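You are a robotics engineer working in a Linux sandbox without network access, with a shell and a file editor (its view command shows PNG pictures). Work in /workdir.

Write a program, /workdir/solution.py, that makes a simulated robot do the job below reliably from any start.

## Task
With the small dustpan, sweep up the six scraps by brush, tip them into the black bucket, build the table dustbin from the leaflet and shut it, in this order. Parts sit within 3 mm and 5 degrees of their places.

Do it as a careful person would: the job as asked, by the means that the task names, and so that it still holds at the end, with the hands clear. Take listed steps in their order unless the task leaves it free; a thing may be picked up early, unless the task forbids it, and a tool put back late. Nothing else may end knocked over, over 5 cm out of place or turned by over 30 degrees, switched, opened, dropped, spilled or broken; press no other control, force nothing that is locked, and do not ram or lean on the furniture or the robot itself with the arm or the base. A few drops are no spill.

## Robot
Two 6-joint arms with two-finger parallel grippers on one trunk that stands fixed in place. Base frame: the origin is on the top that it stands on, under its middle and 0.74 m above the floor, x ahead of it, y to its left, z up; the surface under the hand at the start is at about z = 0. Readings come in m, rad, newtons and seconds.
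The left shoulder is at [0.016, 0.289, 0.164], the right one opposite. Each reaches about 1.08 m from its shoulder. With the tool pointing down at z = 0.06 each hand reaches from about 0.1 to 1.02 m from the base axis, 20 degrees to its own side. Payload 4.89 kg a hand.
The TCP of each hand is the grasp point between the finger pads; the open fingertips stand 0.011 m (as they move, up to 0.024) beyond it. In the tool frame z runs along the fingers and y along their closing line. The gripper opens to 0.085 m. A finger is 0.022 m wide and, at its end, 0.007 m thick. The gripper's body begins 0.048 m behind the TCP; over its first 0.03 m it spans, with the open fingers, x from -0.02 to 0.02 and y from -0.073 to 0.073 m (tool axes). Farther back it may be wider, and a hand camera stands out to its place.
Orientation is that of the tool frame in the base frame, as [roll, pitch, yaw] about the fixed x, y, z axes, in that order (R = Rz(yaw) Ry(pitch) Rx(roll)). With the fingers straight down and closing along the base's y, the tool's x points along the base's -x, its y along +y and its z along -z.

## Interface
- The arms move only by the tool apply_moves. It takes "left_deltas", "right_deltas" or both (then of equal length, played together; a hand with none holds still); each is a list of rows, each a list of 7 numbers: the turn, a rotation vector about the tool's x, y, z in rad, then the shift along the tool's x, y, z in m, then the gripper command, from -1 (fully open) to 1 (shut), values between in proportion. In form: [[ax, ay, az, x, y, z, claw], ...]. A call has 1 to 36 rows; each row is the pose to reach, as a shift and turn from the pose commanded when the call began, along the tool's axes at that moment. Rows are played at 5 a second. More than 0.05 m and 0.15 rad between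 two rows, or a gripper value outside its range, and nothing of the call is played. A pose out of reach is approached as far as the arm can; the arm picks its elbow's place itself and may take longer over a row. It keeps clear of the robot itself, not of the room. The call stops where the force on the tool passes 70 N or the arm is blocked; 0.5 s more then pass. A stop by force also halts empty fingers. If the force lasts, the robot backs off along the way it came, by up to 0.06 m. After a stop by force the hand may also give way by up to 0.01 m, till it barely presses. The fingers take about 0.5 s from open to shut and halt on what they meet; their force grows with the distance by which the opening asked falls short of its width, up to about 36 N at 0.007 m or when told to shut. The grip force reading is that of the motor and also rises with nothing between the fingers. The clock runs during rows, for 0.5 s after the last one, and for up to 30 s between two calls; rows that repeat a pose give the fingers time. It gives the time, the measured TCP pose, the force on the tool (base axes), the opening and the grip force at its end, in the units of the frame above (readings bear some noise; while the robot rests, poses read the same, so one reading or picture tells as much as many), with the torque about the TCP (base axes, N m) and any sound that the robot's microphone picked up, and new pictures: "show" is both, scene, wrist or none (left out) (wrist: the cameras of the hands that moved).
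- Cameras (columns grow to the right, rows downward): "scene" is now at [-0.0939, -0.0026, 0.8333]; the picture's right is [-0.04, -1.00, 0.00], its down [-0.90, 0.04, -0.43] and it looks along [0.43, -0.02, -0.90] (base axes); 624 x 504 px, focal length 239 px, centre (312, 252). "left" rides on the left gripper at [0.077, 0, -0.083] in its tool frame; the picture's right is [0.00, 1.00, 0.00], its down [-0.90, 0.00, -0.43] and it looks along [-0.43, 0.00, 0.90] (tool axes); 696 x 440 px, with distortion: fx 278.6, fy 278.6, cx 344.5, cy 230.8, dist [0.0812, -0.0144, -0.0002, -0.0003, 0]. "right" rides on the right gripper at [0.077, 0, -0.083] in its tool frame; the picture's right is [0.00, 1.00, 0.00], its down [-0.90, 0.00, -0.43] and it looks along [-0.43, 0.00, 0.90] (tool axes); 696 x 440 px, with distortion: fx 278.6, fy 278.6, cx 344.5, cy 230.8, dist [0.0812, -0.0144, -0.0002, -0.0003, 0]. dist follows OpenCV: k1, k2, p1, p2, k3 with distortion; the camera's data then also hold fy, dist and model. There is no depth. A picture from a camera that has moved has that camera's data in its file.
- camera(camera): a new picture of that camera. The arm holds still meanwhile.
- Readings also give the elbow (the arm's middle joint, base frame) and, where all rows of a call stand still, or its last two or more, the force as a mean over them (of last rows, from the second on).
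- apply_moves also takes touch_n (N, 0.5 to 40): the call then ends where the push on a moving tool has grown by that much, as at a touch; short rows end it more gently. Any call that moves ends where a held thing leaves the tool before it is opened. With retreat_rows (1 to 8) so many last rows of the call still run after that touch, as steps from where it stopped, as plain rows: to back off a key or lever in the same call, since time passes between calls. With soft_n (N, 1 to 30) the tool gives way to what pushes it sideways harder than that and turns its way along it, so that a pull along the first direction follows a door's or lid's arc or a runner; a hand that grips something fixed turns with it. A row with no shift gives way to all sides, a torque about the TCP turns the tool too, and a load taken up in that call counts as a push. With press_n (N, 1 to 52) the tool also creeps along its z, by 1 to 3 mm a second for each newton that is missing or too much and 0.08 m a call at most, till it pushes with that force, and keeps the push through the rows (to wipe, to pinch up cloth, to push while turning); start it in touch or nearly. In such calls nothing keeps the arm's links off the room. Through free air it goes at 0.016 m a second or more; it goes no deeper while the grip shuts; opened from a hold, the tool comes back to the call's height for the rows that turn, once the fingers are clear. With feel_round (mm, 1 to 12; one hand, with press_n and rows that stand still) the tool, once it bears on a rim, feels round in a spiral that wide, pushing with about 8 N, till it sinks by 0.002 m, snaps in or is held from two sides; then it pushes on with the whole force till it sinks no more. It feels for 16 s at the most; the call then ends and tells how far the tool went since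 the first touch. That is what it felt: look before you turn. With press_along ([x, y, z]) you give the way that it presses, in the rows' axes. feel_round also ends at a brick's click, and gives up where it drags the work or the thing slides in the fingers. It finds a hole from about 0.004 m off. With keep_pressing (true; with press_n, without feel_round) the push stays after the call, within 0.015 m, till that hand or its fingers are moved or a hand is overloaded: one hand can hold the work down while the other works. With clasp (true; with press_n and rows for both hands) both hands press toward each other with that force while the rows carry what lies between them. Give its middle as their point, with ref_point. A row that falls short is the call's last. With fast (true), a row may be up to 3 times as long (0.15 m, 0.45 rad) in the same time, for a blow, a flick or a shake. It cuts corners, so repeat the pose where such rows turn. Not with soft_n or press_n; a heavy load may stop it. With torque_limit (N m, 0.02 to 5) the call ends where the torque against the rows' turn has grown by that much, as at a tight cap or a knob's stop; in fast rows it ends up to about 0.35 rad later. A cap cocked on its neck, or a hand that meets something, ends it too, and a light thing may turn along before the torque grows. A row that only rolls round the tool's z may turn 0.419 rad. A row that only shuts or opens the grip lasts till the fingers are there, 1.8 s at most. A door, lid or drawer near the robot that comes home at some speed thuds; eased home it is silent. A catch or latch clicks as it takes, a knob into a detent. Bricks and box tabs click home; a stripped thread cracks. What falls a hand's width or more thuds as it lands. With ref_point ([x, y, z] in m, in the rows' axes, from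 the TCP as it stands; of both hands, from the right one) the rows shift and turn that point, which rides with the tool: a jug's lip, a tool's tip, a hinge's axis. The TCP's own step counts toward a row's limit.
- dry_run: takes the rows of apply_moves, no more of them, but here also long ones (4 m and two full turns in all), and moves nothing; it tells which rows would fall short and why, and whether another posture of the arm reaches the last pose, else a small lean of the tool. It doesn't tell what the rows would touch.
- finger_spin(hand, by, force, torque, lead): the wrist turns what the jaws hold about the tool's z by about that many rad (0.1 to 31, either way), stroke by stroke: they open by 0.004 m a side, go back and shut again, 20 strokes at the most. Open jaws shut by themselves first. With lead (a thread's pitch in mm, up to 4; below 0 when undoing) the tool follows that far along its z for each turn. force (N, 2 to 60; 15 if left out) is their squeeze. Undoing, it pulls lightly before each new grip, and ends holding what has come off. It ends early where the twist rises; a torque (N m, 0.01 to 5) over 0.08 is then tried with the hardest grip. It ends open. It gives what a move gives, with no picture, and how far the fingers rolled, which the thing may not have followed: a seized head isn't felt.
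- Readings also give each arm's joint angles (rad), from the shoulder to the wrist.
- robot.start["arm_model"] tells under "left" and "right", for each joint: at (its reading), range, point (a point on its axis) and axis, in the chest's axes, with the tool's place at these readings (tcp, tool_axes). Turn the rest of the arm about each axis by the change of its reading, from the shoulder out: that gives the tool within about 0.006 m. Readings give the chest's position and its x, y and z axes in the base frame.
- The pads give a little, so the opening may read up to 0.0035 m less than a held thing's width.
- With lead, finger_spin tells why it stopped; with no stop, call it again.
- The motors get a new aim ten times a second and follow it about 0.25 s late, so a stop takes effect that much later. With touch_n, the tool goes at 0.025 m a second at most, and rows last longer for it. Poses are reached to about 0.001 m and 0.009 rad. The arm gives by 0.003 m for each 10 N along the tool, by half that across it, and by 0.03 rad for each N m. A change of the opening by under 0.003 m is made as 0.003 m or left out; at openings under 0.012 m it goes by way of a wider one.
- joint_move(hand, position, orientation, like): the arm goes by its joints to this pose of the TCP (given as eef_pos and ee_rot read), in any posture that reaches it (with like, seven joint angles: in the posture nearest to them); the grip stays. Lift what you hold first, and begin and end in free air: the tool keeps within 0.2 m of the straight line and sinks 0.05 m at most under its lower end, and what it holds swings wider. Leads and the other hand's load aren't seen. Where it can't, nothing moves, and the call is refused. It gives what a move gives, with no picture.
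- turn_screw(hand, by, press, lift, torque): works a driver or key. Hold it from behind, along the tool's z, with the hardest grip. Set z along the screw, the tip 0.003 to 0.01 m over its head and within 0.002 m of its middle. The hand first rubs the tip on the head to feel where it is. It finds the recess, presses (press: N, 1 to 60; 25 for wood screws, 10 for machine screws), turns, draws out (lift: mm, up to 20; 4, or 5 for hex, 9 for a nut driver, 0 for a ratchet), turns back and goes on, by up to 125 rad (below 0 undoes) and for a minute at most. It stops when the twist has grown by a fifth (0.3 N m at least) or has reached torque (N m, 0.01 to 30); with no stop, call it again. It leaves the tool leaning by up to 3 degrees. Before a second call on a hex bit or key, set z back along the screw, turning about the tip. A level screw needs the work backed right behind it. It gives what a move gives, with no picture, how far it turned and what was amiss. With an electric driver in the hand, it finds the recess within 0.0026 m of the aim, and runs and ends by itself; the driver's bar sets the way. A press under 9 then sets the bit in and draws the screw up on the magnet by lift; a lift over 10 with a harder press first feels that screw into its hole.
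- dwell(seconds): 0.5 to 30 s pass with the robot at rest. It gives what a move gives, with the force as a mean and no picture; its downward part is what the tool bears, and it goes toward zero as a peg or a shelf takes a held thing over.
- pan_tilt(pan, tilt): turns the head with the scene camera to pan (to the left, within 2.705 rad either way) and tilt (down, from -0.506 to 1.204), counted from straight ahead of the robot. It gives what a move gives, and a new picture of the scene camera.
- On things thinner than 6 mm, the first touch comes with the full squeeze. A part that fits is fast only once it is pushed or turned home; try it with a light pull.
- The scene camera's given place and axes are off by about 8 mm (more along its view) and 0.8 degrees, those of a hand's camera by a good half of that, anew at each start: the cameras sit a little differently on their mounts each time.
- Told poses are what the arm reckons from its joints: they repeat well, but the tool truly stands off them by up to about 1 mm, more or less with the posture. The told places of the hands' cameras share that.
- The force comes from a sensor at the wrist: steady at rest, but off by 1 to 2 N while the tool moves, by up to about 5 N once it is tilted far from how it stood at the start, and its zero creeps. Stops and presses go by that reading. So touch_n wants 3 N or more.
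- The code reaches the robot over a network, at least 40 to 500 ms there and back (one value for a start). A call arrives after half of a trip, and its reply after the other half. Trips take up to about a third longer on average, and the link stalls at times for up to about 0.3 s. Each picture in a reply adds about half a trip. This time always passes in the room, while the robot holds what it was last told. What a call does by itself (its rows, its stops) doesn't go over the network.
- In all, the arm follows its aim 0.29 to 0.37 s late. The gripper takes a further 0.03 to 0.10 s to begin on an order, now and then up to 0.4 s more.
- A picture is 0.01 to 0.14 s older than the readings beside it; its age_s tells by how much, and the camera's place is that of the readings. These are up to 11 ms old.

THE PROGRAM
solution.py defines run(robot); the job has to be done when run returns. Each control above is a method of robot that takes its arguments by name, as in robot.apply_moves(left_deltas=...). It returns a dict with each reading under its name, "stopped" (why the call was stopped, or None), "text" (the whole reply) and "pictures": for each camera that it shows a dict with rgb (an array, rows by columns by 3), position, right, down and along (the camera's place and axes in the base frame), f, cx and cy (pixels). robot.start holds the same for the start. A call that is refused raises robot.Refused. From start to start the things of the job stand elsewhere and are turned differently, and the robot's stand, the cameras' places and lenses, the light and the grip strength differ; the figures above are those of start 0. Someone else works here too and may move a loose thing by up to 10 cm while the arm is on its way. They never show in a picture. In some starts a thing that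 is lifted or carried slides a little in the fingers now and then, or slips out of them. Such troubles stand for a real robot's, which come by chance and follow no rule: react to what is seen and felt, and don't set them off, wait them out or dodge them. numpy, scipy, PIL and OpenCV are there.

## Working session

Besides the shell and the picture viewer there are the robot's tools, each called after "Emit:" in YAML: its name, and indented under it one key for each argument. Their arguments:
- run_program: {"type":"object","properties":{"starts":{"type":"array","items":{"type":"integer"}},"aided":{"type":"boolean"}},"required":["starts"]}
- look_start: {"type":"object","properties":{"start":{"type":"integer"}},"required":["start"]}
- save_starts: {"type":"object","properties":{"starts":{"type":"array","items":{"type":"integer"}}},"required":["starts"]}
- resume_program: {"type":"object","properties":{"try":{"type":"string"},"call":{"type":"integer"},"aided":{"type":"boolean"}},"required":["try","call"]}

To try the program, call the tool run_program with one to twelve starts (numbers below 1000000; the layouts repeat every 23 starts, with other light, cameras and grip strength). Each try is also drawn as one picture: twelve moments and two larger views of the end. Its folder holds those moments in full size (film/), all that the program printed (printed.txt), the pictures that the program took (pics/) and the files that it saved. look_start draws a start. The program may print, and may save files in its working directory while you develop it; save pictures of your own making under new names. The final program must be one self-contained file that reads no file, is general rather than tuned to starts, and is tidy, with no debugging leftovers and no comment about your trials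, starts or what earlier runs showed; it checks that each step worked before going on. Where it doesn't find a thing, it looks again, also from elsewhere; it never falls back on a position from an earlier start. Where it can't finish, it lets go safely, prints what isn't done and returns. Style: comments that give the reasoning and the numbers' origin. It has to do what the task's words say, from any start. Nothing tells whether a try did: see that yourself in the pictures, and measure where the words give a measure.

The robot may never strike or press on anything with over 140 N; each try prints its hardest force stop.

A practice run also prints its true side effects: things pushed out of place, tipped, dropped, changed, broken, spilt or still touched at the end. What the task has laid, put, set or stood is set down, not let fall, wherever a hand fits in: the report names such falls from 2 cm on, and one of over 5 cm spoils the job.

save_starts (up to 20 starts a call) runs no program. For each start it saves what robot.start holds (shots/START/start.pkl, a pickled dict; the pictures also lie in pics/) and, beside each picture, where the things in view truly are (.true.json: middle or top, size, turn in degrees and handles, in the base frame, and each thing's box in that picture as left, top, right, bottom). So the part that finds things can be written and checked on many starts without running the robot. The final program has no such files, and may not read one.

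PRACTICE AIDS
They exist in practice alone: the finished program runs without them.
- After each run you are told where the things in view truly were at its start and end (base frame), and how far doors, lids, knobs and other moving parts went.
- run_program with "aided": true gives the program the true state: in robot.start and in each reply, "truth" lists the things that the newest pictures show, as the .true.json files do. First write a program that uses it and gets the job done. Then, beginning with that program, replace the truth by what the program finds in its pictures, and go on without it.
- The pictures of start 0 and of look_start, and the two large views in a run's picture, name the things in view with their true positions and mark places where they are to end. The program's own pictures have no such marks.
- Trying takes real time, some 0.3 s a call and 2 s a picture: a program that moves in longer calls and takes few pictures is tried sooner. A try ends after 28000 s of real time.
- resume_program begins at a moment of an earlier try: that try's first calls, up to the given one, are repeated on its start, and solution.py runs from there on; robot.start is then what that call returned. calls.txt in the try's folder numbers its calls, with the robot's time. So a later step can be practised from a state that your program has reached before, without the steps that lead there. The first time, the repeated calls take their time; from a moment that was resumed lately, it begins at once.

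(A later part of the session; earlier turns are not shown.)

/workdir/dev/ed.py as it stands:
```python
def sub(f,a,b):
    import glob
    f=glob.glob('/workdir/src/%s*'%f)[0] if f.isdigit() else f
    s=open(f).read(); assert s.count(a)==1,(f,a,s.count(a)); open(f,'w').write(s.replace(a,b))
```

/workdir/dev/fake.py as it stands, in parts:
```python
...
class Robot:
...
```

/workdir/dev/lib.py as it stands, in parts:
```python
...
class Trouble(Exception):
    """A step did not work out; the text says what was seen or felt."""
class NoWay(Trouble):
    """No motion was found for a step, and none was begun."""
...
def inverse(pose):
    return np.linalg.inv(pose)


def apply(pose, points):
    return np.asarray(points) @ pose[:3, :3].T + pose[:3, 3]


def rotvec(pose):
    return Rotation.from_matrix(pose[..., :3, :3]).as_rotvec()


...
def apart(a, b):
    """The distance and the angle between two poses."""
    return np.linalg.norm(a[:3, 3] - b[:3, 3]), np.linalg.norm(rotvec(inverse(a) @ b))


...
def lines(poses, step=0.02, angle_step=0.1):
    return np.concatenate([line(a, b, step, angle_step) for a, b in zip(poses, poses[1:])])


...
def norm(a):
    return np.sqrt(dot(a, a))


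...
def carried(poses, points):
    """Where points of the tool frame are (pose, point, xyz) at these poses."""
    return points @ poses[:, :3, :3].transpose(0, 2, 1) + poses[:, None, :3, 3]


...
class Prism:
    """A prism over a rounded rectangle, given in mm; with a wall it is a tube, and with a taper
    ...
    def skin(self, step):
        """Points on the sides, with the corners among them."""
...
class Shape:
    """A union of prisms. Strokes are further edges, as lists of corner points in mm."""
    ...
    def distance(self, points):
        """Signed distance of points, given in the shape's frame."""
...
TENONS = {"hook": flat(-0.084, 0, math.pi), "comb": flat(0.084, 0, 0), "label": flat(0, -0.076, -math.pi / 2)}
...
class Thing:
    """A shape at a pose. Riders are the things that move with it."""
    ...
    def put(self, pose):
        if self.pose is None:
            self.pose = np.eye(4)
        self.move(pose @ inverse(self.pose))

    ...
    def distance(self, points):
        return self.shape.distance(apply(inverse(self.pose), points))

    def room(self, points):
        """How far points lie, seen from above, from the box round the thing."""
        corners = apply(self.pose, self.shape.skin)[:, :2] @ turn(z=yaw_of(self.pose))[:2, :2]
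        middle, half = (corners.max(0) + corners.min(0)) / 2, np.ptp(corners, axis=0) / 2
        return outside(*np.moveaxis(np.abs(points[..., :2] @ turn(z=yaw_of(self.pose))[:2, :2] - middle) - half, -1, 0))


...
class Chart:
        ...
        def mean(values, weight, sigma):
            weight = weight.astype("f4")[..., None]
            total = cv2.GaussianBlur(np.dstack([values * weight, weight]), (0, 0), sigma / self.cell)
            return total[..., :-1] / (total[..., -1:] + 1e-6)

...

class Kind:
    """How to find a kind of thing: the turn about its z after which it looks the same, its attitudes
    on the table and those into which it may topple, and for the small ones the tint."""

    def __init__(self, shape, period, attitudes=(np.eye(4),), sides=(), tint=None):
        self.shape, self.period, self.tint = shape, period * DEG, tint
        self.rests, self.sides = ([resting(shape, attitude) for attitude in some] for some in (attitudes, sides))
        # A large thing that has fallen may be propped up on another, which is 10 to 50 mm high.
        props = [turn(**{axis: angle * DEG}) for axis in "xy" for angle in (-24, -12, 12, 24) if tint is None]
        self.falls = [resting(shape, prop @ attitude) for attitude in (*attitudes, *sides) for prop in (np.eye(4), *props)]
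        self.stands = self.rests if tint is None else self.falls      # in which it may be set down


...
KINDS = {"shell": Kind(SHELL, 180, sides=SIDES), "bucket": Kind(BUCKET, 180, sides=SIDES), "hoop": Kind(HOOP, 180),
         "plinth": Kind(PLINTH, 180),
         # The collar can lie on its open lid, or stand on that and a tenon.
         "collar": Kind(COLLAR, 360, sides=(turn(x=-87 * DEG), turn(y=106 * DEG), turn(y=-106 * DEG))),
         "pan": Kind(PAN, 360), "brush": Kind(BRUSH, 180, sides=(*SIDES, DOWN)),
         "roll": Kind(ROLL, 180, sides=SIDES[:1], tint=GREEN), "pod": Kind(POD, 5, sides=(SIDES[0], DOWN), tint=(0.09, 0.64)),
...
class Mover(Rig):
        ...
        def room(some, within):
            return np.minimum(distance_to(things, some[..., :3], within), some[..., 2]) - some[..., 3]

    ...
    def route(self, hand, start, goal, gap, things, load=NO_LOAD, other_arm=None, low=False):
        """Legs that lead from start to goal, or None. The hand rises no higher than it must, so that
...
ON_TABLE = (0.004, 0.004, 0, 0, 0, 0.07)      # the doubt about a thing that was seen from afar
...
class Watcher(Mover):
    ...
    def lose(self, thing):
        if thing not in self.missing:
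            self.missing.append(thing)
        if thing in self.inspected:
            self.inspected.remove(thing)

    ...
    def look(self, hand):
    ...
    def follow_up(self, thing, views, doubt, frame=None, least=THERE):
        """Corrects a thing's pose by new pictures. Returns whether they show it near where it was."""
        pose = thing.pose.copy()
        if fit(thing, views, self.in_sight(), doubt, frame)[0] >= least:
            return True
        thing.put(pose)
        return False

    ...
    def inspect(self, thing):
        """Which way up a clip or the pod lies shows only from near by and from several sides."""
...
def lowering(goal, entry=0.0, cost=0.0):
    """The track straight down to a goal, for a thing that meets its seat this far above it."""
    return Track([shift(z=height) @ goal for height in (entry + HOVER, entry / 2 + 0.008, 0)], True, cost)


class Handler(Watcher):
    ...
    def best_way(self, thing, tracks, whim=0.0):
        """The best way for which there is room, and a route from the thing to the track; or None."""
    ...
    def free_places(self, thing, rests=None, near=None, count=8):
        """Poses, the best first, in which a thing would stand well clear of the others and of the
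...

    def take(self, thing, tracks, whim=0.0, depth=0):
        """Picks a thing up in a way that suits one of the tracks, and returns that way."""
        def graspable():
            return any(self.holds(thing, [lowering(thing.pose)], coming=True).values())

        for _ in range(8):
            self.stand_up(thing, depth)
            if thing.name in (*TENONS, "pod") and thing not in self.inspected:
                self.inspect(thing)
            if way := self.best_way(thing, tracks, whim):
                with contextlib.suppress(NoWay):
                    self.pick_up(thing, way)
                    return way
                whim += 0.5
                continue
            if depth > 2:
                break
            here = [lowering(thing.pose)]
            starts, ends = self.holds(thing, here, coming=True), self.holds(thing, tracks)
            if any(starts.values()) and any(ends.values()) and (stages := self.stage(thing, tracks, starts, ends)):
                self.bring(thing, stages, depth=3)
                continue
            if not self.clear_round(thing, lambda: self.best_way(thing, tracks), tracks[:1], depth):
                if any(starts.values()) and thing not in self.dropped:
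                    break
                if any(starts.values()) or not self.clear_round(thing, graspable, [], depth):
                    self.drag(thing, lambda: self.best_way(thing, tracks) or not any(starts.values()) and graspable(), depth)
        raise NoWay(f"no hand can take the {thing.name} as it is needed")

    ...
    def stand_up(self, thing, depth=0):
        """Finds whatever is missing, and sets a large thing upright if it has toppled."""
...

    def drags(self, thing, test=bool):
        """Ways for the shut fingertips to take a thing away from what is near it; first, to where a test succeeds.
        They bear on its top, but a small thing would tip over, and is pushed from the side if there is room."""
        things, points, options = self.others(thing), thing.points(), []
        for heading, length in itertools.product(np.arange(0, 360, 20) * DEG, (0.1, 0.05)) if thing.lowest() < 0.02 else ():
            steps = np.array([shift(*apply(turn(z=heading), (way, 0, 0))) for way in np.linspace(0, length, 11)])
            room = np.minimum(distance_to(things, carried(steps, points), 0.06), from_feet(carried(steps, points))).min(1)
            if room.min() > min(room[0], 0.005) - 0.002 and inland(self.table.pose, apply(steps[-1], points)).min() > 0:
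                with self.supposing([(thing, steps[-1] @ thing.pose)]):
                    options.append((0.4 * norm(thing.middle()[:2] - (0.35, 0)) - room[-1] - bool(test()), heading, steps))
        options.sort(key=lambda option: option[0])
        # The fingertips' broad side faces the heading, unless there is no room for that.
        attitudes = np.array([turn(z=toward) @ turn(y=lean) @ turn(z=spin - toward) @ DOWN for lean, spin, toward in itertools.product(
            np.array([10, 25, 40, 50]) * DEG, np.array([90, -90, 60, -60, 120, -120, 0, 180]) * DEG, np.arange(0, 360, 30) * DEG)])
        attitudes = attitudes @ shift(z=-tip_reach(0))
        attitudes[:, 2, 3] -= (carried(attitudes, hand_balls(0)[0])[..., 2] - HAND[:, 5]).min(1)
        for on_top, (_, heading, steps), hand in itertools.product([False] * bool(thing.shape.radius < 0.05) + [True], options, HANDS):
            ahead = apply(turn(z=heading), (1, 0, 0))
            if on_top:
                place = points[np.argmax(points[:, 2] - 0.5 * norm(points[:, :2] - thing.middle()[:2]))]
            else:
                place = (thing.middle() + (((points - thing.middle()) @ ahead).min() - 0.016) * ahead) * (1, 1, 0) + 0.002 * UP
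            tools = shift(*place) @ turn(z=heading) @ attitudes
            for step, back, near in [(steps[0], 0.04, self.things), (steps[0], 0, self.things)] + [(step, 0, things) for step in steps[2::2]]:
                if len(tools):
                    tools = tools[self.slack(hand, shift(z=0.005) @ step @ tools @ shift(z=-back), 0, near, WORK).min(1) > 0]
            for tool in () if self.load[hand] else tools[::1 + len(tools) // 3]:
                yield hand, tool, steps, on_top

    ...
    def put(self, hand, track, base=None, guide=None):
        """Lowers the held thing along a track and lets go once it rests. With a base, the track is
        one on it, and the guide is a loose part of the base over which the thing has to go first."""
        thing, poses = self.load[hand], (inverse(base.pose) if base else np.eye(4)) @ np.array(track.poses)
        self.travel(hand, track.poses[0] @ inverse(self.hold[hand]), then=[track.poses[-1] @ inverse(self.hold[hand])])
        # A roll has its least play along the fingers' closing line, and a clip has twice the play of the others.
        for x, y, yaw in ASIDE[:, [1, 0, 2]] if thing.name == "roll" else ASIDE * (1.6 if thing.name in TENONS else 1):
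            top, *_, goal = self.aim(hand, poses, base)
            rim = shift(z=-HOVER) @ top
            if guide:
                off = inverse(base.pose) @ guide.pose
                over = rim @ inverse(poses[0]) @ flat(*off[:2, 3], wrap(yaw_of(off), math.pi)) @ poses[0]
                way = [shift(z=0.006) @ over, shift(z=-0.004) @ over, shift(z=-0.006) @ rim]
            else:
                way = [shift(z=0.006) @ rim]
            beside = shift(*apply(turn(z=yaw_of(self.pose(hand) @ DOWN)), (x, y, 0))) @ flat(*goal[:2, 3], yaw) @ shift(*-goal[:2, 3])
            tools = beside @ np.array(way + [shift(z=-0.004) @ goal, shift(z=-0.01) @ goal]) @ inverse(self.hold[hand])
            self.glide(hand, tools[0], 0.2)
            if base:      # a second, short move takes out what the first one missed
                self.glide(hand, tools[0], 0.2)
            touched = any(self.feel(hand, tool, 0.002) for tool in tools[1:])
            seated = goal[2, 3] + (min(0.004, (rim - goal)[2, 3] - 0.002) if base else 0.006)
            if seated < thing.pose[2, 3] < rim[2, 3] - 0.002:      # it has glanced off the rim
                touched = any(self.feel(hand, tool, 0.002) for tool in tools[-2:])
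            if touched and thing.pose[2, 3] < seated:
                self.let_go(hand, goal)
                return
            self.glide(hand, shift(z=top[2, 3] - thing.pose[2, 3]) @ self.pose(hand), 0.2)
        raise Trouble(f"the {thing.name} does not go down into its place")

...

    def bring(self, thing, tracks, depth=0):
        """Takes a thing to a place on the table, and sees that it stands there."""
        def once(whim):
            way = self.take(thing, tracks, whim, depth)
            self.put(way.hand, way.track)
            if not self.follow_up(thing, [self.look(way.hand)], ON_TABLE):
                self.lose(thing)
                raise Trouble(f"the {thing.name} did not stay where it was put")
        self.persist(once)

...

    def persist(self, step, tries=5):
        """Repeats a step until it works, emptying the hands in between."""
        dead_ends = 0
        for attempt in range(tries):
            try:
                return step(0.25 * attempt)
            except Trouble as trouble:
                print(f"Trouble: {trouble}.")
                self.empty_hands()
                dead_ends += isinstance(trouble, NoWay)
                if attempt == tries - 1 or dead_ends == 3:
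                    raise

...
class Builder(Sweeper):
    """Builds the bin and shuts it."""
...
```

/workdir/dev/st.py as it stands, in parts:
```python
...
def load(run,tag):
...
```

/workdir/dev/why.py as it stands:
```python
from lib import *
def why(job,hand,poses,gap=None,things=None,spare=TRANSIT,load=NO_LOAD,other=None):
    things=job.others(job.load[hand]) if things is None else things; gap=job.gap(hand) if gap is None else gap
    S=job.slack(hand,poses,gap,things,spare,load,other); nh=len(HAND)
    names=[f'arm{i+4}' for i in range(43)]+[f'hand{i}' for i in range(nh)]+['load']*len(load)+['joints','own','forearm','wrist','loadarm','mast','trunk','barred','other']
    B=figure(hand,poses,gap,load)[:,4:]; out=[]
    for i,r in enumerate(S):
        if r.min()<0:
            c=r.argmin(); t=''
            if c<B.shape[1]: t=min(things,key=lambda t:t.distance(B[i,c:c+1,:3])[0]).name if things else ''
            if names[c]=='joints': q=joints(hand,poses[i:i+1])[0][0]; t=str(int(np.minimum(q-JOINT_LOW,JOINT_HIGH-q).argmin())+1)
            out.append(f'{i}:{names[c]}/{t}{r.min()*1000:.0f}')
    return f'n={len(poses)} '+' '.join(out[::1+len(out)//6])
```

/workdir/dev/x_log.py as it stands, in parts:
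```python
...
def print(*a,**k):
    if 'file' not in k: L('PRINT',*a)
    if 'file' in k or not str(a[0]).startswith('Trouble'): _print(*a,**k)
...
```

```bash
cd /workdir/dev; export OMP_NUM_THREADS=1; python3 - <<'E'
from lib import *
for n in ('hook','comb','label'):
    sh=KINDS[n].shape
    g=np.mgrid[-.01:.03:.001,-.025:.025:.001,-.002:.026:.001].reshape(3,-1).T+.0003; com=g[sh.distance(g)<0].mean(0)
    print(n,(com*1000).round(1),(sh.skin.mean(0)*1000).round(1),(sh.middle*1000).round(1))
    for r in KINDS[n].stands:
        P=apply(r,sh.skin); f=P[P[:,2]<P[:,2].min()+0.0012]; c=apply(r,com); c2=apply(r,sh.skin.mean(0))
        print('  up',r[2,:3].round(2),'x',(f[:,0].min()*1000).round(1),(f[:,0].max()*1000).round(1),'com',(c*1000).round(1),'skinmean',(c2*1000).round(1))
E
cat out/21.txt | cut -c1-300
```

```text
hook [ 1.2 -0.2 11.3] [10.9 -0.  14.8] [ 8.5 -0.  12. ]
  up [ 0.06  0.   -1.  ] x -16.2 14.8 com [ 7.3 -0.2 11.5] skinmean [-2.6  0.   8.6]
  up [1. 0. 0.] x -10.0 12.0 com [ 0.7 -0.2  8.2] skinmean [-2.8  0.  17.9]
  up [0. 0. 1.] x -15.5 -1.5 com [-7.3 -0.2 11.3] skinmean [ 2.4  0.  14.8]
  up [-0.62  0.    0.78] x -10.0 13.1 com [-6.2 -0.2 12.4] skinmean [3.6 0.  9.1]
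  up [-1.  0.  0.] x 1.5 12.0 com [-0.7 -0.2 22.8] skinmean [ 2.8  0.  13.1]
  up [ 0. -1.  0.] x -15.5 -1.5 com [-7.3 -0.7 15.2] skinmean [ 2.4  2.8 15. ]
  up [0. 1. 0.] x -15.5 -1.5 com [-7.3  0.7 14.8] skinmean [ 2.4 -2.8 15. ]
comb [ 2.3 -0.1 12. ] [10.9  0.  15.9] [ 7.5 -0.  11. ]
  up [-0.02  0.   -1.  ] x -14.3 14.7 com [ 5.2 -0.1 10.1] skinmean [-3.3  0.   6.1]
  up [1. 0. 0.] x -11.0 11.0 com [-1.  -0.1  9.3] skinmean [-4.9  0.  17.9]
  up [0. 0. 1.] x -14.5 -0.5 com [-5.2 -0.1 12. ] skinmean [ 3.4  0.  15.9]
  up [-0.67  0.    0.74] x -9.0 12.5 com [-3.2 -0.1 12.1] skinmean [5.8 0.  9.2]
  up [ 0. -1.  0.] x -14.5 14.5 com [-5.2  1.  15.1] skinmean [ 3.4  4.9 15. ]
  up [0. 1. 0.] x -14.5 14.5 com [-5.2 -1.  14.9] skinmean [ 3.4 -4.9 15. ]
label [ 1.6 -0.2 11. ] [ 4.  -0.  11.5] [ 1.3  0.  11. ]
  up [-0.  0. -1.] x -8.3 8.3 com [-0.3 -0.2 11. ] skinmean [-2.7 -0.  10.5]
  up [1. 0. 0.] x -11.0 11.0 com [-0.  -0.2  8.6] skinmean [-0.5 -0.  11. ]
  up [0. 0. 1.] x -8.3 5.7 com [ 0.3 -0.2 11. ] skinmean [ 2.7 -0.  11.5]
  up [-1.  0.  0.] x -9.0 11.0 com [ 0.  -0.2  8. ] skinmean [ 0.5 -0.   5.6]
  up [ 0. -1.  0.] x 5.7 8.3 com [ 0.3  0.  21.2] skinmean [ 2.7  0.5 21. ]
  up [0. 1. 0.] x 5.7 8.3 com [ 0.3 -0.  20.8] skinmean [ 2.7 -0.5 21. ]
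--- 21
```

```bash
cd /workdir; export OMP_NUM_THREADS=1; python3 - <<'E'
import sys,re; sys.path.insert(0,'dev')
from ed import sub
sub('64','def drags(self, thing, test=bool):','def drags(self, thing, test=lambda: False):')
sub('54','''class Kind:
''','''def steady(shape, rest):
    """Whether a shape's weight lies over its foot in this rest."""
    grid = np.mgrid[tuple(slice(low, high, 0.0015) for low, high in zip(shape.low, shape.high))].reshape(3, -1).T
    skin = apply(rest, shape.skin) - apply(rest, grid[shape.distance(grid) < 0].mean(0))
    foot = skin[skin[:, 2] < skin[:, 2].min() + 0.0012, :2]
    return max(*foot.min(0), *-foot.max(0)) < 0.001


class Kind:
''')
sub('54','''        self.stands = self.rests if tint is None else self.falls      # in which it may be set down''','''        # The attitudes in which it may be set down.
        self.stands = self.rests if tint is None else [rest for rest in self.falls if steady(shape, rest)]''')
sub('64','''            self.stand_up(thing, depth)
            if thing.name in (*TENONS, "pod") and thing not in self.inspected:
                self.inspect(thing)
            if way := self.best_way(thing, tracks, whim):''','''            self.make_sure_of(thing, depth)
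            if way := self.best_way(thing, tracks, whim):''')
sub('64','''    def take(self, thing, tracks, whim=0.0, depth=0):''','''    def make_sure_of(self, thing, depth):
        """Sees to it that a large thing stands, and that it is known which way up a small one lies."""
        self.stand_up(thing, depth)
        if thing.name in (*TENONS, "pod") and thing not in self.inspected:
            self.inspect(thing)

    def take(self, thing, tracks, whim=0.0, depth=0):''')
s=open('src/64_handler.py').read()
a=s.index('    def bring(self, thing, tracks, depth=0):'); b=s.index('    def persist(')
s=s[:a]+'''    def carry(self, thing, tracks, whim, depth):
        """Takes a thing to a place on the table, and sees that it stands there."""
        way = self.take(thing, tracks, whim, depth)
        self.put(way.hand, way.track)
        if not self.follow_up(thing, [self.look(way.hand)], ON_TABLE):
            self.lose(thing)
            raise Trouble(f"the {thing.name} did not stay where it was put")

    def bring(self, thing, tracks, depth=0):
        self.persist(lambda whim: self.carry(thing, tracks, whim, depth))

    def put_aside(self, thing, depth=0):
        def once(whim):
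            self.make_sure_of(thing, depth)
            places = [pose for pose in self.free_places(thing, count=6) if apart(pose, thing.pose)[0] > 0.05]
            if not places:
                raise NoWay(f"there is no free place for the {thing.name}")
            self.carry(thing, [lowering(pose, cost=i / 40) for i, pose in enumerate(places[:32])], whim, depth)
        self.persist(once)

'''+s[b:]
open('src/64_handler.py','w').write(s)
sub('64','''            seated = goal[2, 3] + (min(0.004, (rim - goal)[2, 3] - 0.002) if base else 0.006)''','''            # On the table, a thing that has slid or turned in the fingers may touch down early.
            seated = goal[2, 3] + (min(0.004, (rim - goal)[2, 3] - 0.002) if base else 0.012)''')
E
python3 build.py; cd dev; python3 -c "
from lib import *
for n,k in KINDS.items(): print(n,len(k.falls),[r[2,:3].round(1).tolist() for r in k.stands])"; cat out/21.txt | cut -c1-400; ps aux | grep fake | head
```

```text
2924 lines
shell 27 [[0.0, 0.0, 1.0]]
bucket 27 [[0.0, 0.0, 1.0]]
hoop 9 [[0.0, 0.0, 1.0]]
plinth 9 [[0.0, 0.0, 1.0]]
collar 36 [[0.0, 0.0, 1.0]]
pan 9 [[0.0, 0.0, 1.0]]
brush 36 [[0.0, 0.0, 1.0]]
roll 2 [[0.0, 0.0, 1.0], [0.0, 1.0, 0.0]]
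pod 3 [[0.0, 0.0, 1.0], [0.0, 1.0, 0.0], [0.0, 0.0, -1.0]]
comb 6 [[-0.0, 0.0, -1.0], [1.0, 0.0, 0.0], [0.0, 0.0, 1.0], [-0.7, 0.0, 0.7], [0.0, -1.0, 0.0], [0.0, 1.0, 0.0]]
hook 7 [[0.1, 0.0, -1.0], [1.0, 0.0, 0.0], [0.0, 0.0, 1.0], [-0.6, 0.0, 0.8], [0.0, -1.0, 0.0], [0.0, 1.0, 0.0]]
label 6 [[-0.0, 0.0, -1.0], [1.0, 0.0, 0.0], [0.0, 0.0, 1.0], [-1.0, 0.0, 0.0]]
--- 21
agent    19626  0.0  0.1   5260  4132 ?        S    10:35   0:00 sh -c for n in 21 14 0 19 7 10 ; do timeout 500 python3 fake.py $n > out/$n.txt 2>&1; done
agent    19640  0.0  0.0   7696  3288 ?        S    10:35   0:00 timeout 500 python3 fake.py 21
agent    19749  0.0  0.0   4320  2648 ?        S    10:36   0:00 grep fake
```

```bash
cd /workdir/dev; export OMP_NUM_THREADS=1; for n in 13 18 3; do timeout 500 python3 fake.py $n > out/$n.txt 2>&1; done; for n in 21 14 0 19 7 13 18 3; do cat out/$n.txt | cut -c1-400; done
```

```text
--- 21
114s calls 547 rows 5700 pics 176 strokes 6 site 0.26 0.00 -90 plinth:r0/0 roll:r15/15 pan:l15/15 brush:r2/0 bucket:l15/15 pan:r0/72 pan:l15/15 plinth:r0/0 roll:l0/0 roll:l0/0 pod:r0/0 shell:l0/0 bucket:r3/3 hoop:l0/0 collar:l2/0 hook:r15/15 comb:r0/0 label:r45/45 label:r0/0
--- 14
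201s calls 559 rows 5710 pics 186 strokes 6 site 0.28 -0.02 -90 roll:r15/15 pod:l0/0 pan:l30/30 brush:r15/15 bucket:l3/3 pan:l30/42 pan:l0/0 plinth:r0/0 roll:r30/0 roll:l0/0 pod:l0/0 shell:l0/0 bucket:l3/3 hoop:l0/0 collar:l1/0 hook:r0/0 comb:r15/15 comb:r15/15 label:r0/0 label:l30/60 label:l0/0
--- 0
124s calls 518 rows 5222 pics 166 strokes 6 site 0.24 0.02 -110 pan:l0/0 brush:r15/15 bucket:l3/3 pan:r15/57 pan:l0/0 plinth:l0/0 roll:r0/0 roll:l0/0 pod:l0/0 shell:l0/0 bucket:r3/3 hoop:l0/0 collar:l0/0 hook:r15/15 comb:r12/15 label:r30/60 label:r0/0
--- 19
--- 7
73s calls 316 rows 3112 pics 79 strokes 0 site 0.24 -0.10 -90 plinth:r0/0 roll:r0/0 roll:r0/0 pod:l0/0 shell:r0/0 bucket:l3/3 hoop:r0/0 collar:l0/0 hook:r0/0 comb:l15/15 label:l0/0 label:l30/60 label:l0/0
--- 13
192s calls 541 rows 5606 pics 178 strokes 6 site 0.20 0.08 -90 roll:r0/0 pod:l0/0 pan:l0/0 brush:r1/0 bucket:r15/15 pan:l30/42 plinth:l0/0 roll:r0/0 roll:l0/0 pod:l0/0 shell:l0/0 bucket:r3/3 hoop:l0/0 collar:l0/0 hook:r0/0 comb:r15/15 label:r0/0 label:r45/45 label:l15/15
--- 18
160s calls 565 rows 5770 pics 176 strokes 7 site 0.27 0.02 -92 roll:r0/0 pan:r30/30 brush:r1/0 bucket:r3/3 pan:r30/42 pan:l0/0 roll:r0/0 roll:r0/0 pod:l15/15 pod:l0/0 shell:l0/0 bucket:r3/3 hoop:l0/0 collar:l0/0 hook:r0/0 comb:r15/15 label:r0/0 label:r60/30 label:r0/0
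--- 3
  HIT left ['travel', 'put', 'carry', '<lambda>'] n=3 0:other/-17 1:other/-20 2:other/-20
  HIT left ['travel', 'put', 'carry', '<lambda>'] n=23 0:other/-20 3:other/-13 6:other/-2 9:other/-2 12:other/-5
163s calls 533 rows 5393 pics 176 strokes 6 site 0.28 0.02 -90 pan:l0/0 brush:r14/15 bucket:l15/15 pan:r30/42 pan:r30/30 shell:r0/0 plinth:l0/0 roll:l0/0 roll:l0/0 pod:r1/0 shell:r0/0 bucket:r3/3 hoop:l0/0 collar:l0/0 hook:l13/15 comb:r15/15 label:r0/0 label:r45/45 label:r0/0
```

```bash
cd /workdir/dev; export OMP_NUM_THREADS=1; cat > rt.py <<'E'
import sys,glob,pickle,time
from lib import *
import lib,fake
j=Builder(fake.Robot(0))
def things_of(d): return [Thing(n,getattr(lib,s) if s else Shape([Prism(200,180,0,150)]),p) for n,s,p in d['things']]
def score(d,legs,T):
    P=lines(np.concatenate([d['start'][None],*legs]),0.01); L=carried(P,d['load']); h=L[...,2].min(1); ds=np.r_[0,norm(np.diff(P[:,:3,3],axis=0))+0.15*norm(rotvec(inverse(P[:-1])@P[1:]))]
    over=np.zeros(len(P),bool); names=set()
    for t in T:
        if t.name not in('table','scrap','leaflet','site') and t.shape.high[2]>0.028:
            o=t.room(L.mean(1))<0.02; o&=norm(P[:,:2,3]-d['goal'][:2,3])>0.05
            if o.any(): names.add(t.name)
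            over|=o
    return (h*ds).sum()/ds.sum(),h.max(),ds.sum(),(over*ds).sum(),names,h[-1]
if __name__=='__main__':
  tot=[]; re='-r' in sys.argv
  for f in sorted(glob.glob('out/r*.pkl')):
    R=pickle.load(open(f,'rb')); last=None
    for d in R:
        key=(d['name'],d['start'].round(4).tobytes(),d['goal'].round(4).tobytes())
        if key==last: continue
        last=key; T=things_of(d); t0=time.time()
        legs=j.route(d['hand'],d['start'],d['goal'],d['gap'],T,d['load'],d['other'],True) if re else d['legs']
        if not legs: print(d['n'],d['name'],'none'); continue
        m,mx,l,o,names,he=score(d,legs,T); tot.append((d['name'],m,mx,l,o,time.time()-t0))
        if '-v' in sys.argv and (mx>max(he,0.03)+0.075 or names-{'shell','bucket','hoop','collar','lid'} or (names and he<0.1)): print(d['n'],d['name'],d['hand'],f'mean {m*1000:.0f} max {mx*1000:.0f} end {he*1000:.0f} len {l*1000:.0f} over {o*1000:.0f}',*names,len(legs),(d['start'][:3,3]*100).round(),(d['goal'][:3,3]*100).round(),f'{time.time()-t0:.1f}s')
  for n in sorted({t[0] for t in tot}):
    A=np.array([t[1:] for t in tot if t[0]==n]); print(n,len(A),f'mean h {(A[:,0]*A[:,2]).sum()/A[:,2].sum()*1000:.0f} max {A[:,1].max()*1000:.0f} len {A[:,2].mean()*1000:.0f} over {A[:,3].mean()*1000:.0f} t {A[:,4].mean():.1f} {A[:,4].max():.1f}')
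E
python3 rt.py -v; cat out/19.txt out/7.txt | cut -c1-400
```

```text
0 brush right mean 234 max 444 end 36 len 1392 over 0 3 [  1. -72.  50.] [ 38. -23.   9.] 0.0s
0 brush right mean 198 max 325 end 325 len 469 over 107 pan 3 [ 11. -18.  12.] [ 29. -23.  38.] 0.0s
0 brush right mean 177 max 325 end 35 len 446 over 0 3 [ 29. -23.  38.] [ 27. -24.   9.] 0.0s
0 brush right mean 198 max 325 end 325 len 469 over 107 pan 3 [ 11. -18.  12.] [ 29. -23.  38.] 0.0s
0 brush right mean 176 max 325 end 35 len 353 over 0 3 [ 29. -23.  38.] [ 35. -15.   9.] 0.0s
0 brush right mean 198 max 325 end 325 len 469 over 107 pan 3 [ 11. -18.  12.] [ 29. -23.  38.] 0.0s
0 brush right mean 171 max 325 end 24 len 716 over 0 3 [ 29. -23.  38.] [ 44. -29.   8.] 0.0s
0 pan right mean 123 max 149 end 25 len 348 over 0 3 [14. -7. 18.] [  2. -16.   7.] 0.0s
0 pan left mean 207 max 325 end 25 len 906 over 0 3 [  2. -16.   7.] [ 23. -39.   7.] 0.0s
0 label right mean 91 max 145 end 25 len 1108 over 121 brush 3 [ 44. -36.   6.] [ 29. -19.   5.] 0.0s
13 brush right mean 113 max 194 end 36 len 306 over 0 3 [ 45. -28.  25.] [ 34. -11.   9.] 0.0s
13 brush right mean 197 max 325 end 325 len 1282 over 204 pan 3 [  9. -15.  12.] [ 36. -42.  38.] 0.0s
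13 brush right mean 176 max 325 end 35 len 1065 over 0 3 [ 34. -32.  38.] [34. -2.  9.] 0.0s
13 brush right mean 198 max 325 end 325 len 640 over 99 pan 3 [  9. -15.  12.] [ 36. -42.  38.] 0.0s
13 brush right mean 174 max 325 end 35 len 637 over 0 3 [ 34. -32.  38.] [25. -2.  9.] 0.0s
13 brush right mean 197 max 325 end 325 len 1282 over 204 pan 3 [  9. -15.  12.] [ 36. -42.  38.] 0.0s
13 brush right mean 172 max 325 end 22 len 1115 over 0 3 [ 34. -32.  38.] [ 44. -19.   8.] 0.0s
13 bucket right mean 235 max 329 end 25 len 1171 over 0 4 [21. 50. 15.] [23. -9. 15.] 0.0s
13 bucket none
13 bucket none
13 bucket none
13 bucket none
13 bucket none
13 bucket none
13 bucket none
13 bucket none
13 bucket none
13 bucket none
13 bucket none
13 bucket none
13 bucket none
13 bucket none
13 bucket none
13 bucket none
13 bucket none
13 bucket none
13 bucket none
13 bucket none
13 bucket none
13 bucket none
13 bucket none
13 bucket none
13 bucket none
13 bucket right mean 146 max 260 end 25 len 1360 over 187 brush 3 [ 48. -42.  38.] [23. -9. 15.] 0.0s
13 pan left mean 135 max 149 end 25 len 690 over 116 bucket 3 [20.  6. 18.] [ 14. -23.   7.] 0.0s
13 roll right mean 94 max 106 end 47 len 1727 over 118 brush 4 [ 34. -29.   6.] [20.  4.  8.] 0.0s
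13 label right mean 117 max 176 end 25 len 1482 over 155 brush 3 [ 27. -14.   5.] [ 35. -11.   5.] 0.0s
14 pan left mean 163 max 175 end 25 len 1813 over 273 shell 3 [ 19. -33.   7.] [36.  9.  7.] 0.0s
14 pan none
14 pan none
14 pan left mean 240 max 457 end 25 len 765 over 0 3 [34. 32. 50.] [36.  9.  7.] 0.0s
14 brush right mean 199 max 325 end 325 len 531 over 120 pan 3 [34. -2. 12.] [ 45. -28.  38.] 0.0s
14 brush right mean 182 max 325 end 35 len 806 over 0 3 [ 48. -42.  38.] [ 20. -23.   9.] 0.0s
14 brush right mean 199 max 325 end 325 len 531 over 120 pan 3 [34. -2. 12.] [ 45. -28.  38.] 0.0s
14 brush right mean 176 max 325 end 35 len 570 over 0 3 [ 48. -42.  38.] [ 35. -23.   9.] 0.0s
14 brush right mean 199 max 325 end 325 len 531 over 120 pan 3 [34. -2. 12.] [ 45. -28.  38.] 0.0s
14 brush right mean 171 max 325 end 25 len 439 over 0 3 [ 45. -28.  38.] [ 44. -29.   8.] 0.0s
14 pan left mean 162 max 179 end 25 len 875 over 121 collar 3 [49. 51. 18.] [36.  7.  7.] 0.0s
14 hook right mean 199 max 210 end 186 len 1576 over 198 brush 4 [ 35. -34.   6.] [28.  7. 22.] 0.0s
14 label left mean 118 max 175 end 25 len 1090 over 0 3 [ 31. -23.   6.] [27. 20.  5.] 0.0s
18 roll right mean 76 max 85 end 25 len 343 over 34 brush 3 [ 38. -14.   6.] [ 55. -30.   6.] 0.0s
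18 brush right mean 165 max 294 end 35 len 556 over 0 3 [ 45. -28.  35.] [ 17. -12.   9.] 0.0s
18 brush right mean 260 max 445 end 445 len 605 over 188 pan 3 [ 34. -30.  12.] [ 58. -23.  50.] 0.0s
18 brush right mean 387 max 445 end 325 len 1366 over 0 3 [ 58. -23.  50.] [-26. -69.  38.] 0.0s
18 brush right mean 192 max 325 end 35 len 1547 over 24 pan 3 [-26. -69.  38.] [30. -9.  9.] 0.0s
18 brush right mean 260 max 445 end 445 len 605 over 188 pan 3 [ 34. -30.  12.] [ 58. -23.  50.] 0.0s
18 brush right mean 387 max 445 end 325 len 1366 over 0 3 [ 58. -23.  50.] [-26. -69.  38.] 0.0s
18 brush right mean 186 max 325 end 35 len 1532 over 268 pan 3 [-26. -69.  38.] [ 18. -17.   9.] 0.0s
18 brush right mean 260 max 445 end 445 len 605 over 188 pan 3 [ 34. -30.  12.] [ 58. -23.  50.] 0.0s
18 brush right mean 387 max 445 end 325 len 1366 over 0 3 [ 58. -23.  50.] [-26. -69.  38.] 0.0s
18 brush right mean 184 max 325 end 22 len 1317 over 0 3 [-26. -69.  38.] [ 43. -24.   8.] 0.0s
18 pan right mean 108 max 142 end 25 len 288 over 0 3 [ 30. -27.  18.] [ 38. -39.   7.] 0.0s
18 hook none
18 hook right mean 185 max 347 end 347 len 490 over 70 brush 3 [44. -6.  6.] [ 48. -42.  38.] 0.0s
18 hook right mean 356 max 376 end 186 len 1199 over 0 4 [ 48. -42.  38.] [28. 11. 22.] 0.0s
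18 label right mean 90 max 213 end 25 len 1304 over 248 pan 4 [ 30. -18.   5.] [ 23. -17.   6.] 0.0s
19 roll right mean 78 max 85 end 25 len 445 over 109 pan 3 [ 16. -23.   5.] [ 42. -43.   5.] 0.0s
19 brush right mean 244 max 443 end 35 len 2118 over 0 3 [ -9. -68.  50.] [ 41. -18.   9.] 0.0s
19 brush right mean 199 max 325 end 325 len 578 over 85 pan 3 [ 15. -18.  12.] [ 36. -42.  38.] 0.0s
19 brush right mean 230 max 445 end 36 len 1451 over 0 3 [ -9. -68.  50.] [ 38. -14.   9.] 0.0s
19 brush right mean 199 max 325 end 325 len 578 over 85 pan 3 [ 15. -18.  12.] [ 36. -42.  38.] 0.0s
19 brush right mean 234 max 445 end 36 len 1247 over 0 3 [ -9. -68.  50.] [ 36. -21.   9.] 0.0s
19 brush right mean 199 max 325 end 325 len 578 over 85 pan 3 [ 15. -18.  12.] [ 36. -42.  38.] 0.0s
19 brush right mean 234 max 445 end 23 len 1014 over 0 3 [ -9. -68.  50.] [ 43. -29.   8.] 0.0s
19 pan right mean 139 max 149 end 25 len 1016 over 111 bucket 3 [ 32. -30.  18.] [  5. -18.   7.] 0.0s
19 pan left mean 128 max 145 end 25 len 777 over 0 3 [  6. -18.   7.] [ 28. -40.   7.] 0.0s
19 roll right mean 92 max 102 end 47 len 1342 over 111 brush 4 [ 42. -43.   6.] [18. -5.  8.] 0.0s
19 hook none
19 comb right mean 74 max 85 end 25 len 295 over 81 brush 3 [ 41. -34.   6.] [ 32. -18.   6.] 0.0s
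21 plinth right mean 81 max 85 end 25 len 874 over 114 brush 3 [24. -4.  6.] [ 41. -50.   6.] 0.0s
21 brush right mean 111 max 194 end 35 len 322 over 0 3 [ 38. -15.  25.] [ 36. -24.   9.] 0.0s
21 brush right mean 194 max 325 end 325 len 659 over 71 pan 3 [17. -6. 12.] [ 36. -42.  38.] 0.0s
21 brush right mean 234 max 445 end 35 len 1769 over 0 3 [ -9. -68.  50.] [ 36. -16.   9.] 0.0s
21 brush right mean 194 max 325 end 325 len 659 over 71 pan 3 [17. -6. 12.] [ 36. -42.  38.] 0.0s
21 brush right mean 240 max 445 end 35 len 1468 over 0 3 [ -9. -68.  50.] [ 28. -25.   9.] 0.0s
21 brush right mean 194 max 325 end 325 len 659 over 71 pan 3 [17. -6. 12.] [ 36. -42.  38.] 0.0s
21 brush right mean 228 max 445 end 23 len 1740 over 0 3 [ -9. -68.  50.] [ 43. -29.   8.] 0.0s
21 bucket left mean 155 max 175 end 25 len 1062 over 104 collar 3 [25. 41. 15.] [ 23. -14.  15.] 0.0s
21 pan right mean 103 max 142 end 25 len 228 over 0 3 [16. -9. 18.] [11.  1.  7.] 0.0s
21 pan left mean 215 max 325 end 25 len 1239 over 73 bucket 3 [11.  0.  7.] [ 22. -47.   7.] 0.0s
21 plinth right mean 132 max 145 end 25 len 1025 over 105 brush 3 [ 41. -50.   6.] [26.  0.  6.] 0.0s
21 hook right mean 208 max 229 end 186 len 1588 over 173 brush 4 [ 39. -35.   6.] [26.  9. 22.] 0.0s
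21 label right mean 64 max 116 end 25 len 1054 over 56 pan 3 [ 48. -40.   5.] [ 31. -27.   5.] 0.0s
3 brush right mean 235 max 444 end 35 len 1304 over 0 3 [ 11. -72.  50.] [19. -9.  9.] 0.0s
3 brush right mean 200 max 325 end 325 len 493 over 377 pan 3 [ 24. -33.  12.] [ 34. -52.  38.] 0.0s
3 brush right mean 243 max 445 end 35 len 1255 over 386 pan 3 [ 11. -72.  50.] [ 13. -19.   9.] 0.0s
3 brush right mean 200 max 325 end 325 len 493 over 377 pan 3 [ 24. -33.  12.] [ 34. -52.  38.] 0.0s
3 brush right mean 236 max 445 end 35 len 1113 over 0 3 [ 11. -72.  50.] [ 25. -13.   9.] 0.0s
3 brush right mean 200 max 325 end 325 len 493 over 377 pan 3 [ 24. -33.  12.] [ 34. -52.  38.] 0.0s
3 brush right mean 226 max 445 end 21 len 978 over 0 3 [ 11. -72.  50.] [ 44. -29.   8.] 0.0s
3 bucket left mean 157 max 175 end 25 len 1184 over 204 shell 3 [22. 35. 15.] [ 22. -12.  15.] 0.0s
3 pan right mean 144 max 191 end 142 len 467 over 112 brush 4 [ 27. -42.   7.] [ 32. -28.  18.] 0.0s
3 pan right mean 141 max 184 end 25 len 603 over 74 brush 4 [ 32. -28.  18.] [ 27. -42.   7.] 0.0s
3 shell right mean 65 max 82 end 25 len 981 over 134 brush pan 4 [28.  6. 16.] [ 42. -50.  16.] 0.0s
3 shell right mean 90 max 101 end 48 len 850 over 85 brush 4 [ 42. -50.  16.] [22.  2. 19.] 0.0s
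brush 76 mean h 253 max 445 len 798 over 53 t 0.0 0.0
bucket 16 mean h 151 max 329 len 1010 over 90 t 0.0 0.0
collar 7 mean h 188 max 218 len 1211 over 134 t 0.0 0.0
comb 9 mean h 170 max 235 len 686 over 16 t 0.0 0.0
hook 7 mean h 223 max 376 len 1094 over 63 t 0.0 0.0
hoop 7 mean h 172 max 211 len 529 over 72 t 0.0 0.0
label 17 mean h 128 max 229 len 813 over 78 t 0.0 0.0
pan 29 mean h 146 max 457 len 739 over 58 t 0.0 0.0
plinth 3 mean h 95 max 145 len 755 over 73 t 0.0 0.0
pod 11 mean h 73 max 86 len 553 over 0 t 0.0 0.0
roll 19 mean h 72 max 115 len 675 over 20 t 0.0 0.0
shell 8 mean h 82 max 115 len 636 over 27 t 0.0 0.0
--- 19
192s calls 570 rows 5878 pics 181 strokes 6 site 0.15 -0.03 -21 roll:r15/15 pod:r1/0 pan:l0/0 brush:r3/0 bucket:l15/15 pan:r45/27 pan:l0/0 roll:r0/0 roll:r0/0 pod:r0/0 shell:l0/0 bucket:r3/3 hoop:l0/0 collar:l2/0 hook:r0/0 comb:r15/15 comb:r15/15 label:l0/0 label:r30/60 label:r0/0
--- 7
```

```bash
cd /workdir; export OMP_NUM_THREADS=1; sed -n 60,119p src/10_geometry.py; grep -n "def room" -A14 src/50_sight.py; cat dev/out/7.txt | cut -c1-300
```

```text
def inverse(pose):
    return np.linalg.inv(pose)


def apply(pose, points):
    return np.asarray(points) @ pose[:3, :3].T + pose[:3, 3]


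def rotvec(pose):
    return Rotation.from_matrix(pose[..., :3, :3]).as_rotvec()


def yaw_of(pose):
    return math.atan2(pose[1, 0] - pose[0, 1], pose[0, 0] + pose[1, 1])


def tilt_of(pose):
    return math.acos(np.clip(pose[2, 2], -1, 1))


def wrap(angle, period=2 * math.pi):
    return (angle + period / 2) % period - period / 2


def apart(a, b):
    """The distance and the angle between two poses."""
    return np.linalg.norm(a[:3, 3] - b[:3, 3]), np.linalg.norm(rotvec(inverse(a) @ b))


def line(a, b, step=0.02, angle_step=0.1):
    """Poses on the straight way from a (left out) to b."""
    distance, angle = apart(a, b)
    count = max(1, math.ceil(max(distance / step, angle / angle_step) - 1e-9))
    part = np.arange(1, count + 1)[:, None] / count
    poses = np.tile(np.eye(4), (count, 1, 1))
    poses[:, :3, :3] = a[:3, :3] @ Rotation.from_rotvec(part * rotvec(inverse(a) @ b)).as_matrix()
    poses[:, :3, 3] = a[:3, 3] + part * (b[:3, 3] - a[:3, 3])
    return poses


def raised(pose, height):
    """The pose, lifted to this height if it is lower."""
    return shift(z=max(height - pose[2, 3], 0)) @ pose


def lines(poses, step=0.02, angle_step=0.1):
    return np.concatenate([line(a, b, step, angle_step) for a, b in zip(poses, poses[1:])])


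def dot(a, b):
    return (a * b).sum(-1)


def norm(a):
    return np.sqrt(dot(a, a))


DOWN = np.diag([-1.0, 1.0, -1.0, 1.0])   # fingers down, closing along y, camera toward -x


44:    def room(self, points):
45-        """How far points lie, seen from above, from the box round the thing."""
46-        corners = apply(self.pose, self.shape.skin)[:, :2] @ turn(z=yaw_of(self.pose))[:2, :2]
47-        middle, half = (corners.max(0) + corners.min(0)) / 2, np.ptp(corners, axis=0) / 2
48-        return outside(*np.moveaxis(np.abs(points[..., :2] @ turn(z=yaw_of(self.pose))[:2, :2] - middle) - half, -1, 0))
49-
50-
51-def distance_to(things, points, within):
52-    """Distance of points (..., xyz) from the nearest thing, exact up to the given distance."""
53-    flat_points = points.reshape(-1, 3)
54-    least = np.full(len(flat_points), within, "f4")
55-    for thing in things:
56-        local = (flat_points - thing.pose[:3, 3]) @ thing.pose[:3, :3]
57-        near = np.flatnonzero(((local > thing.shape.low - within) & (local < thing.shape.high + within)).all(1))
58-        if len(near):
--- 7
```

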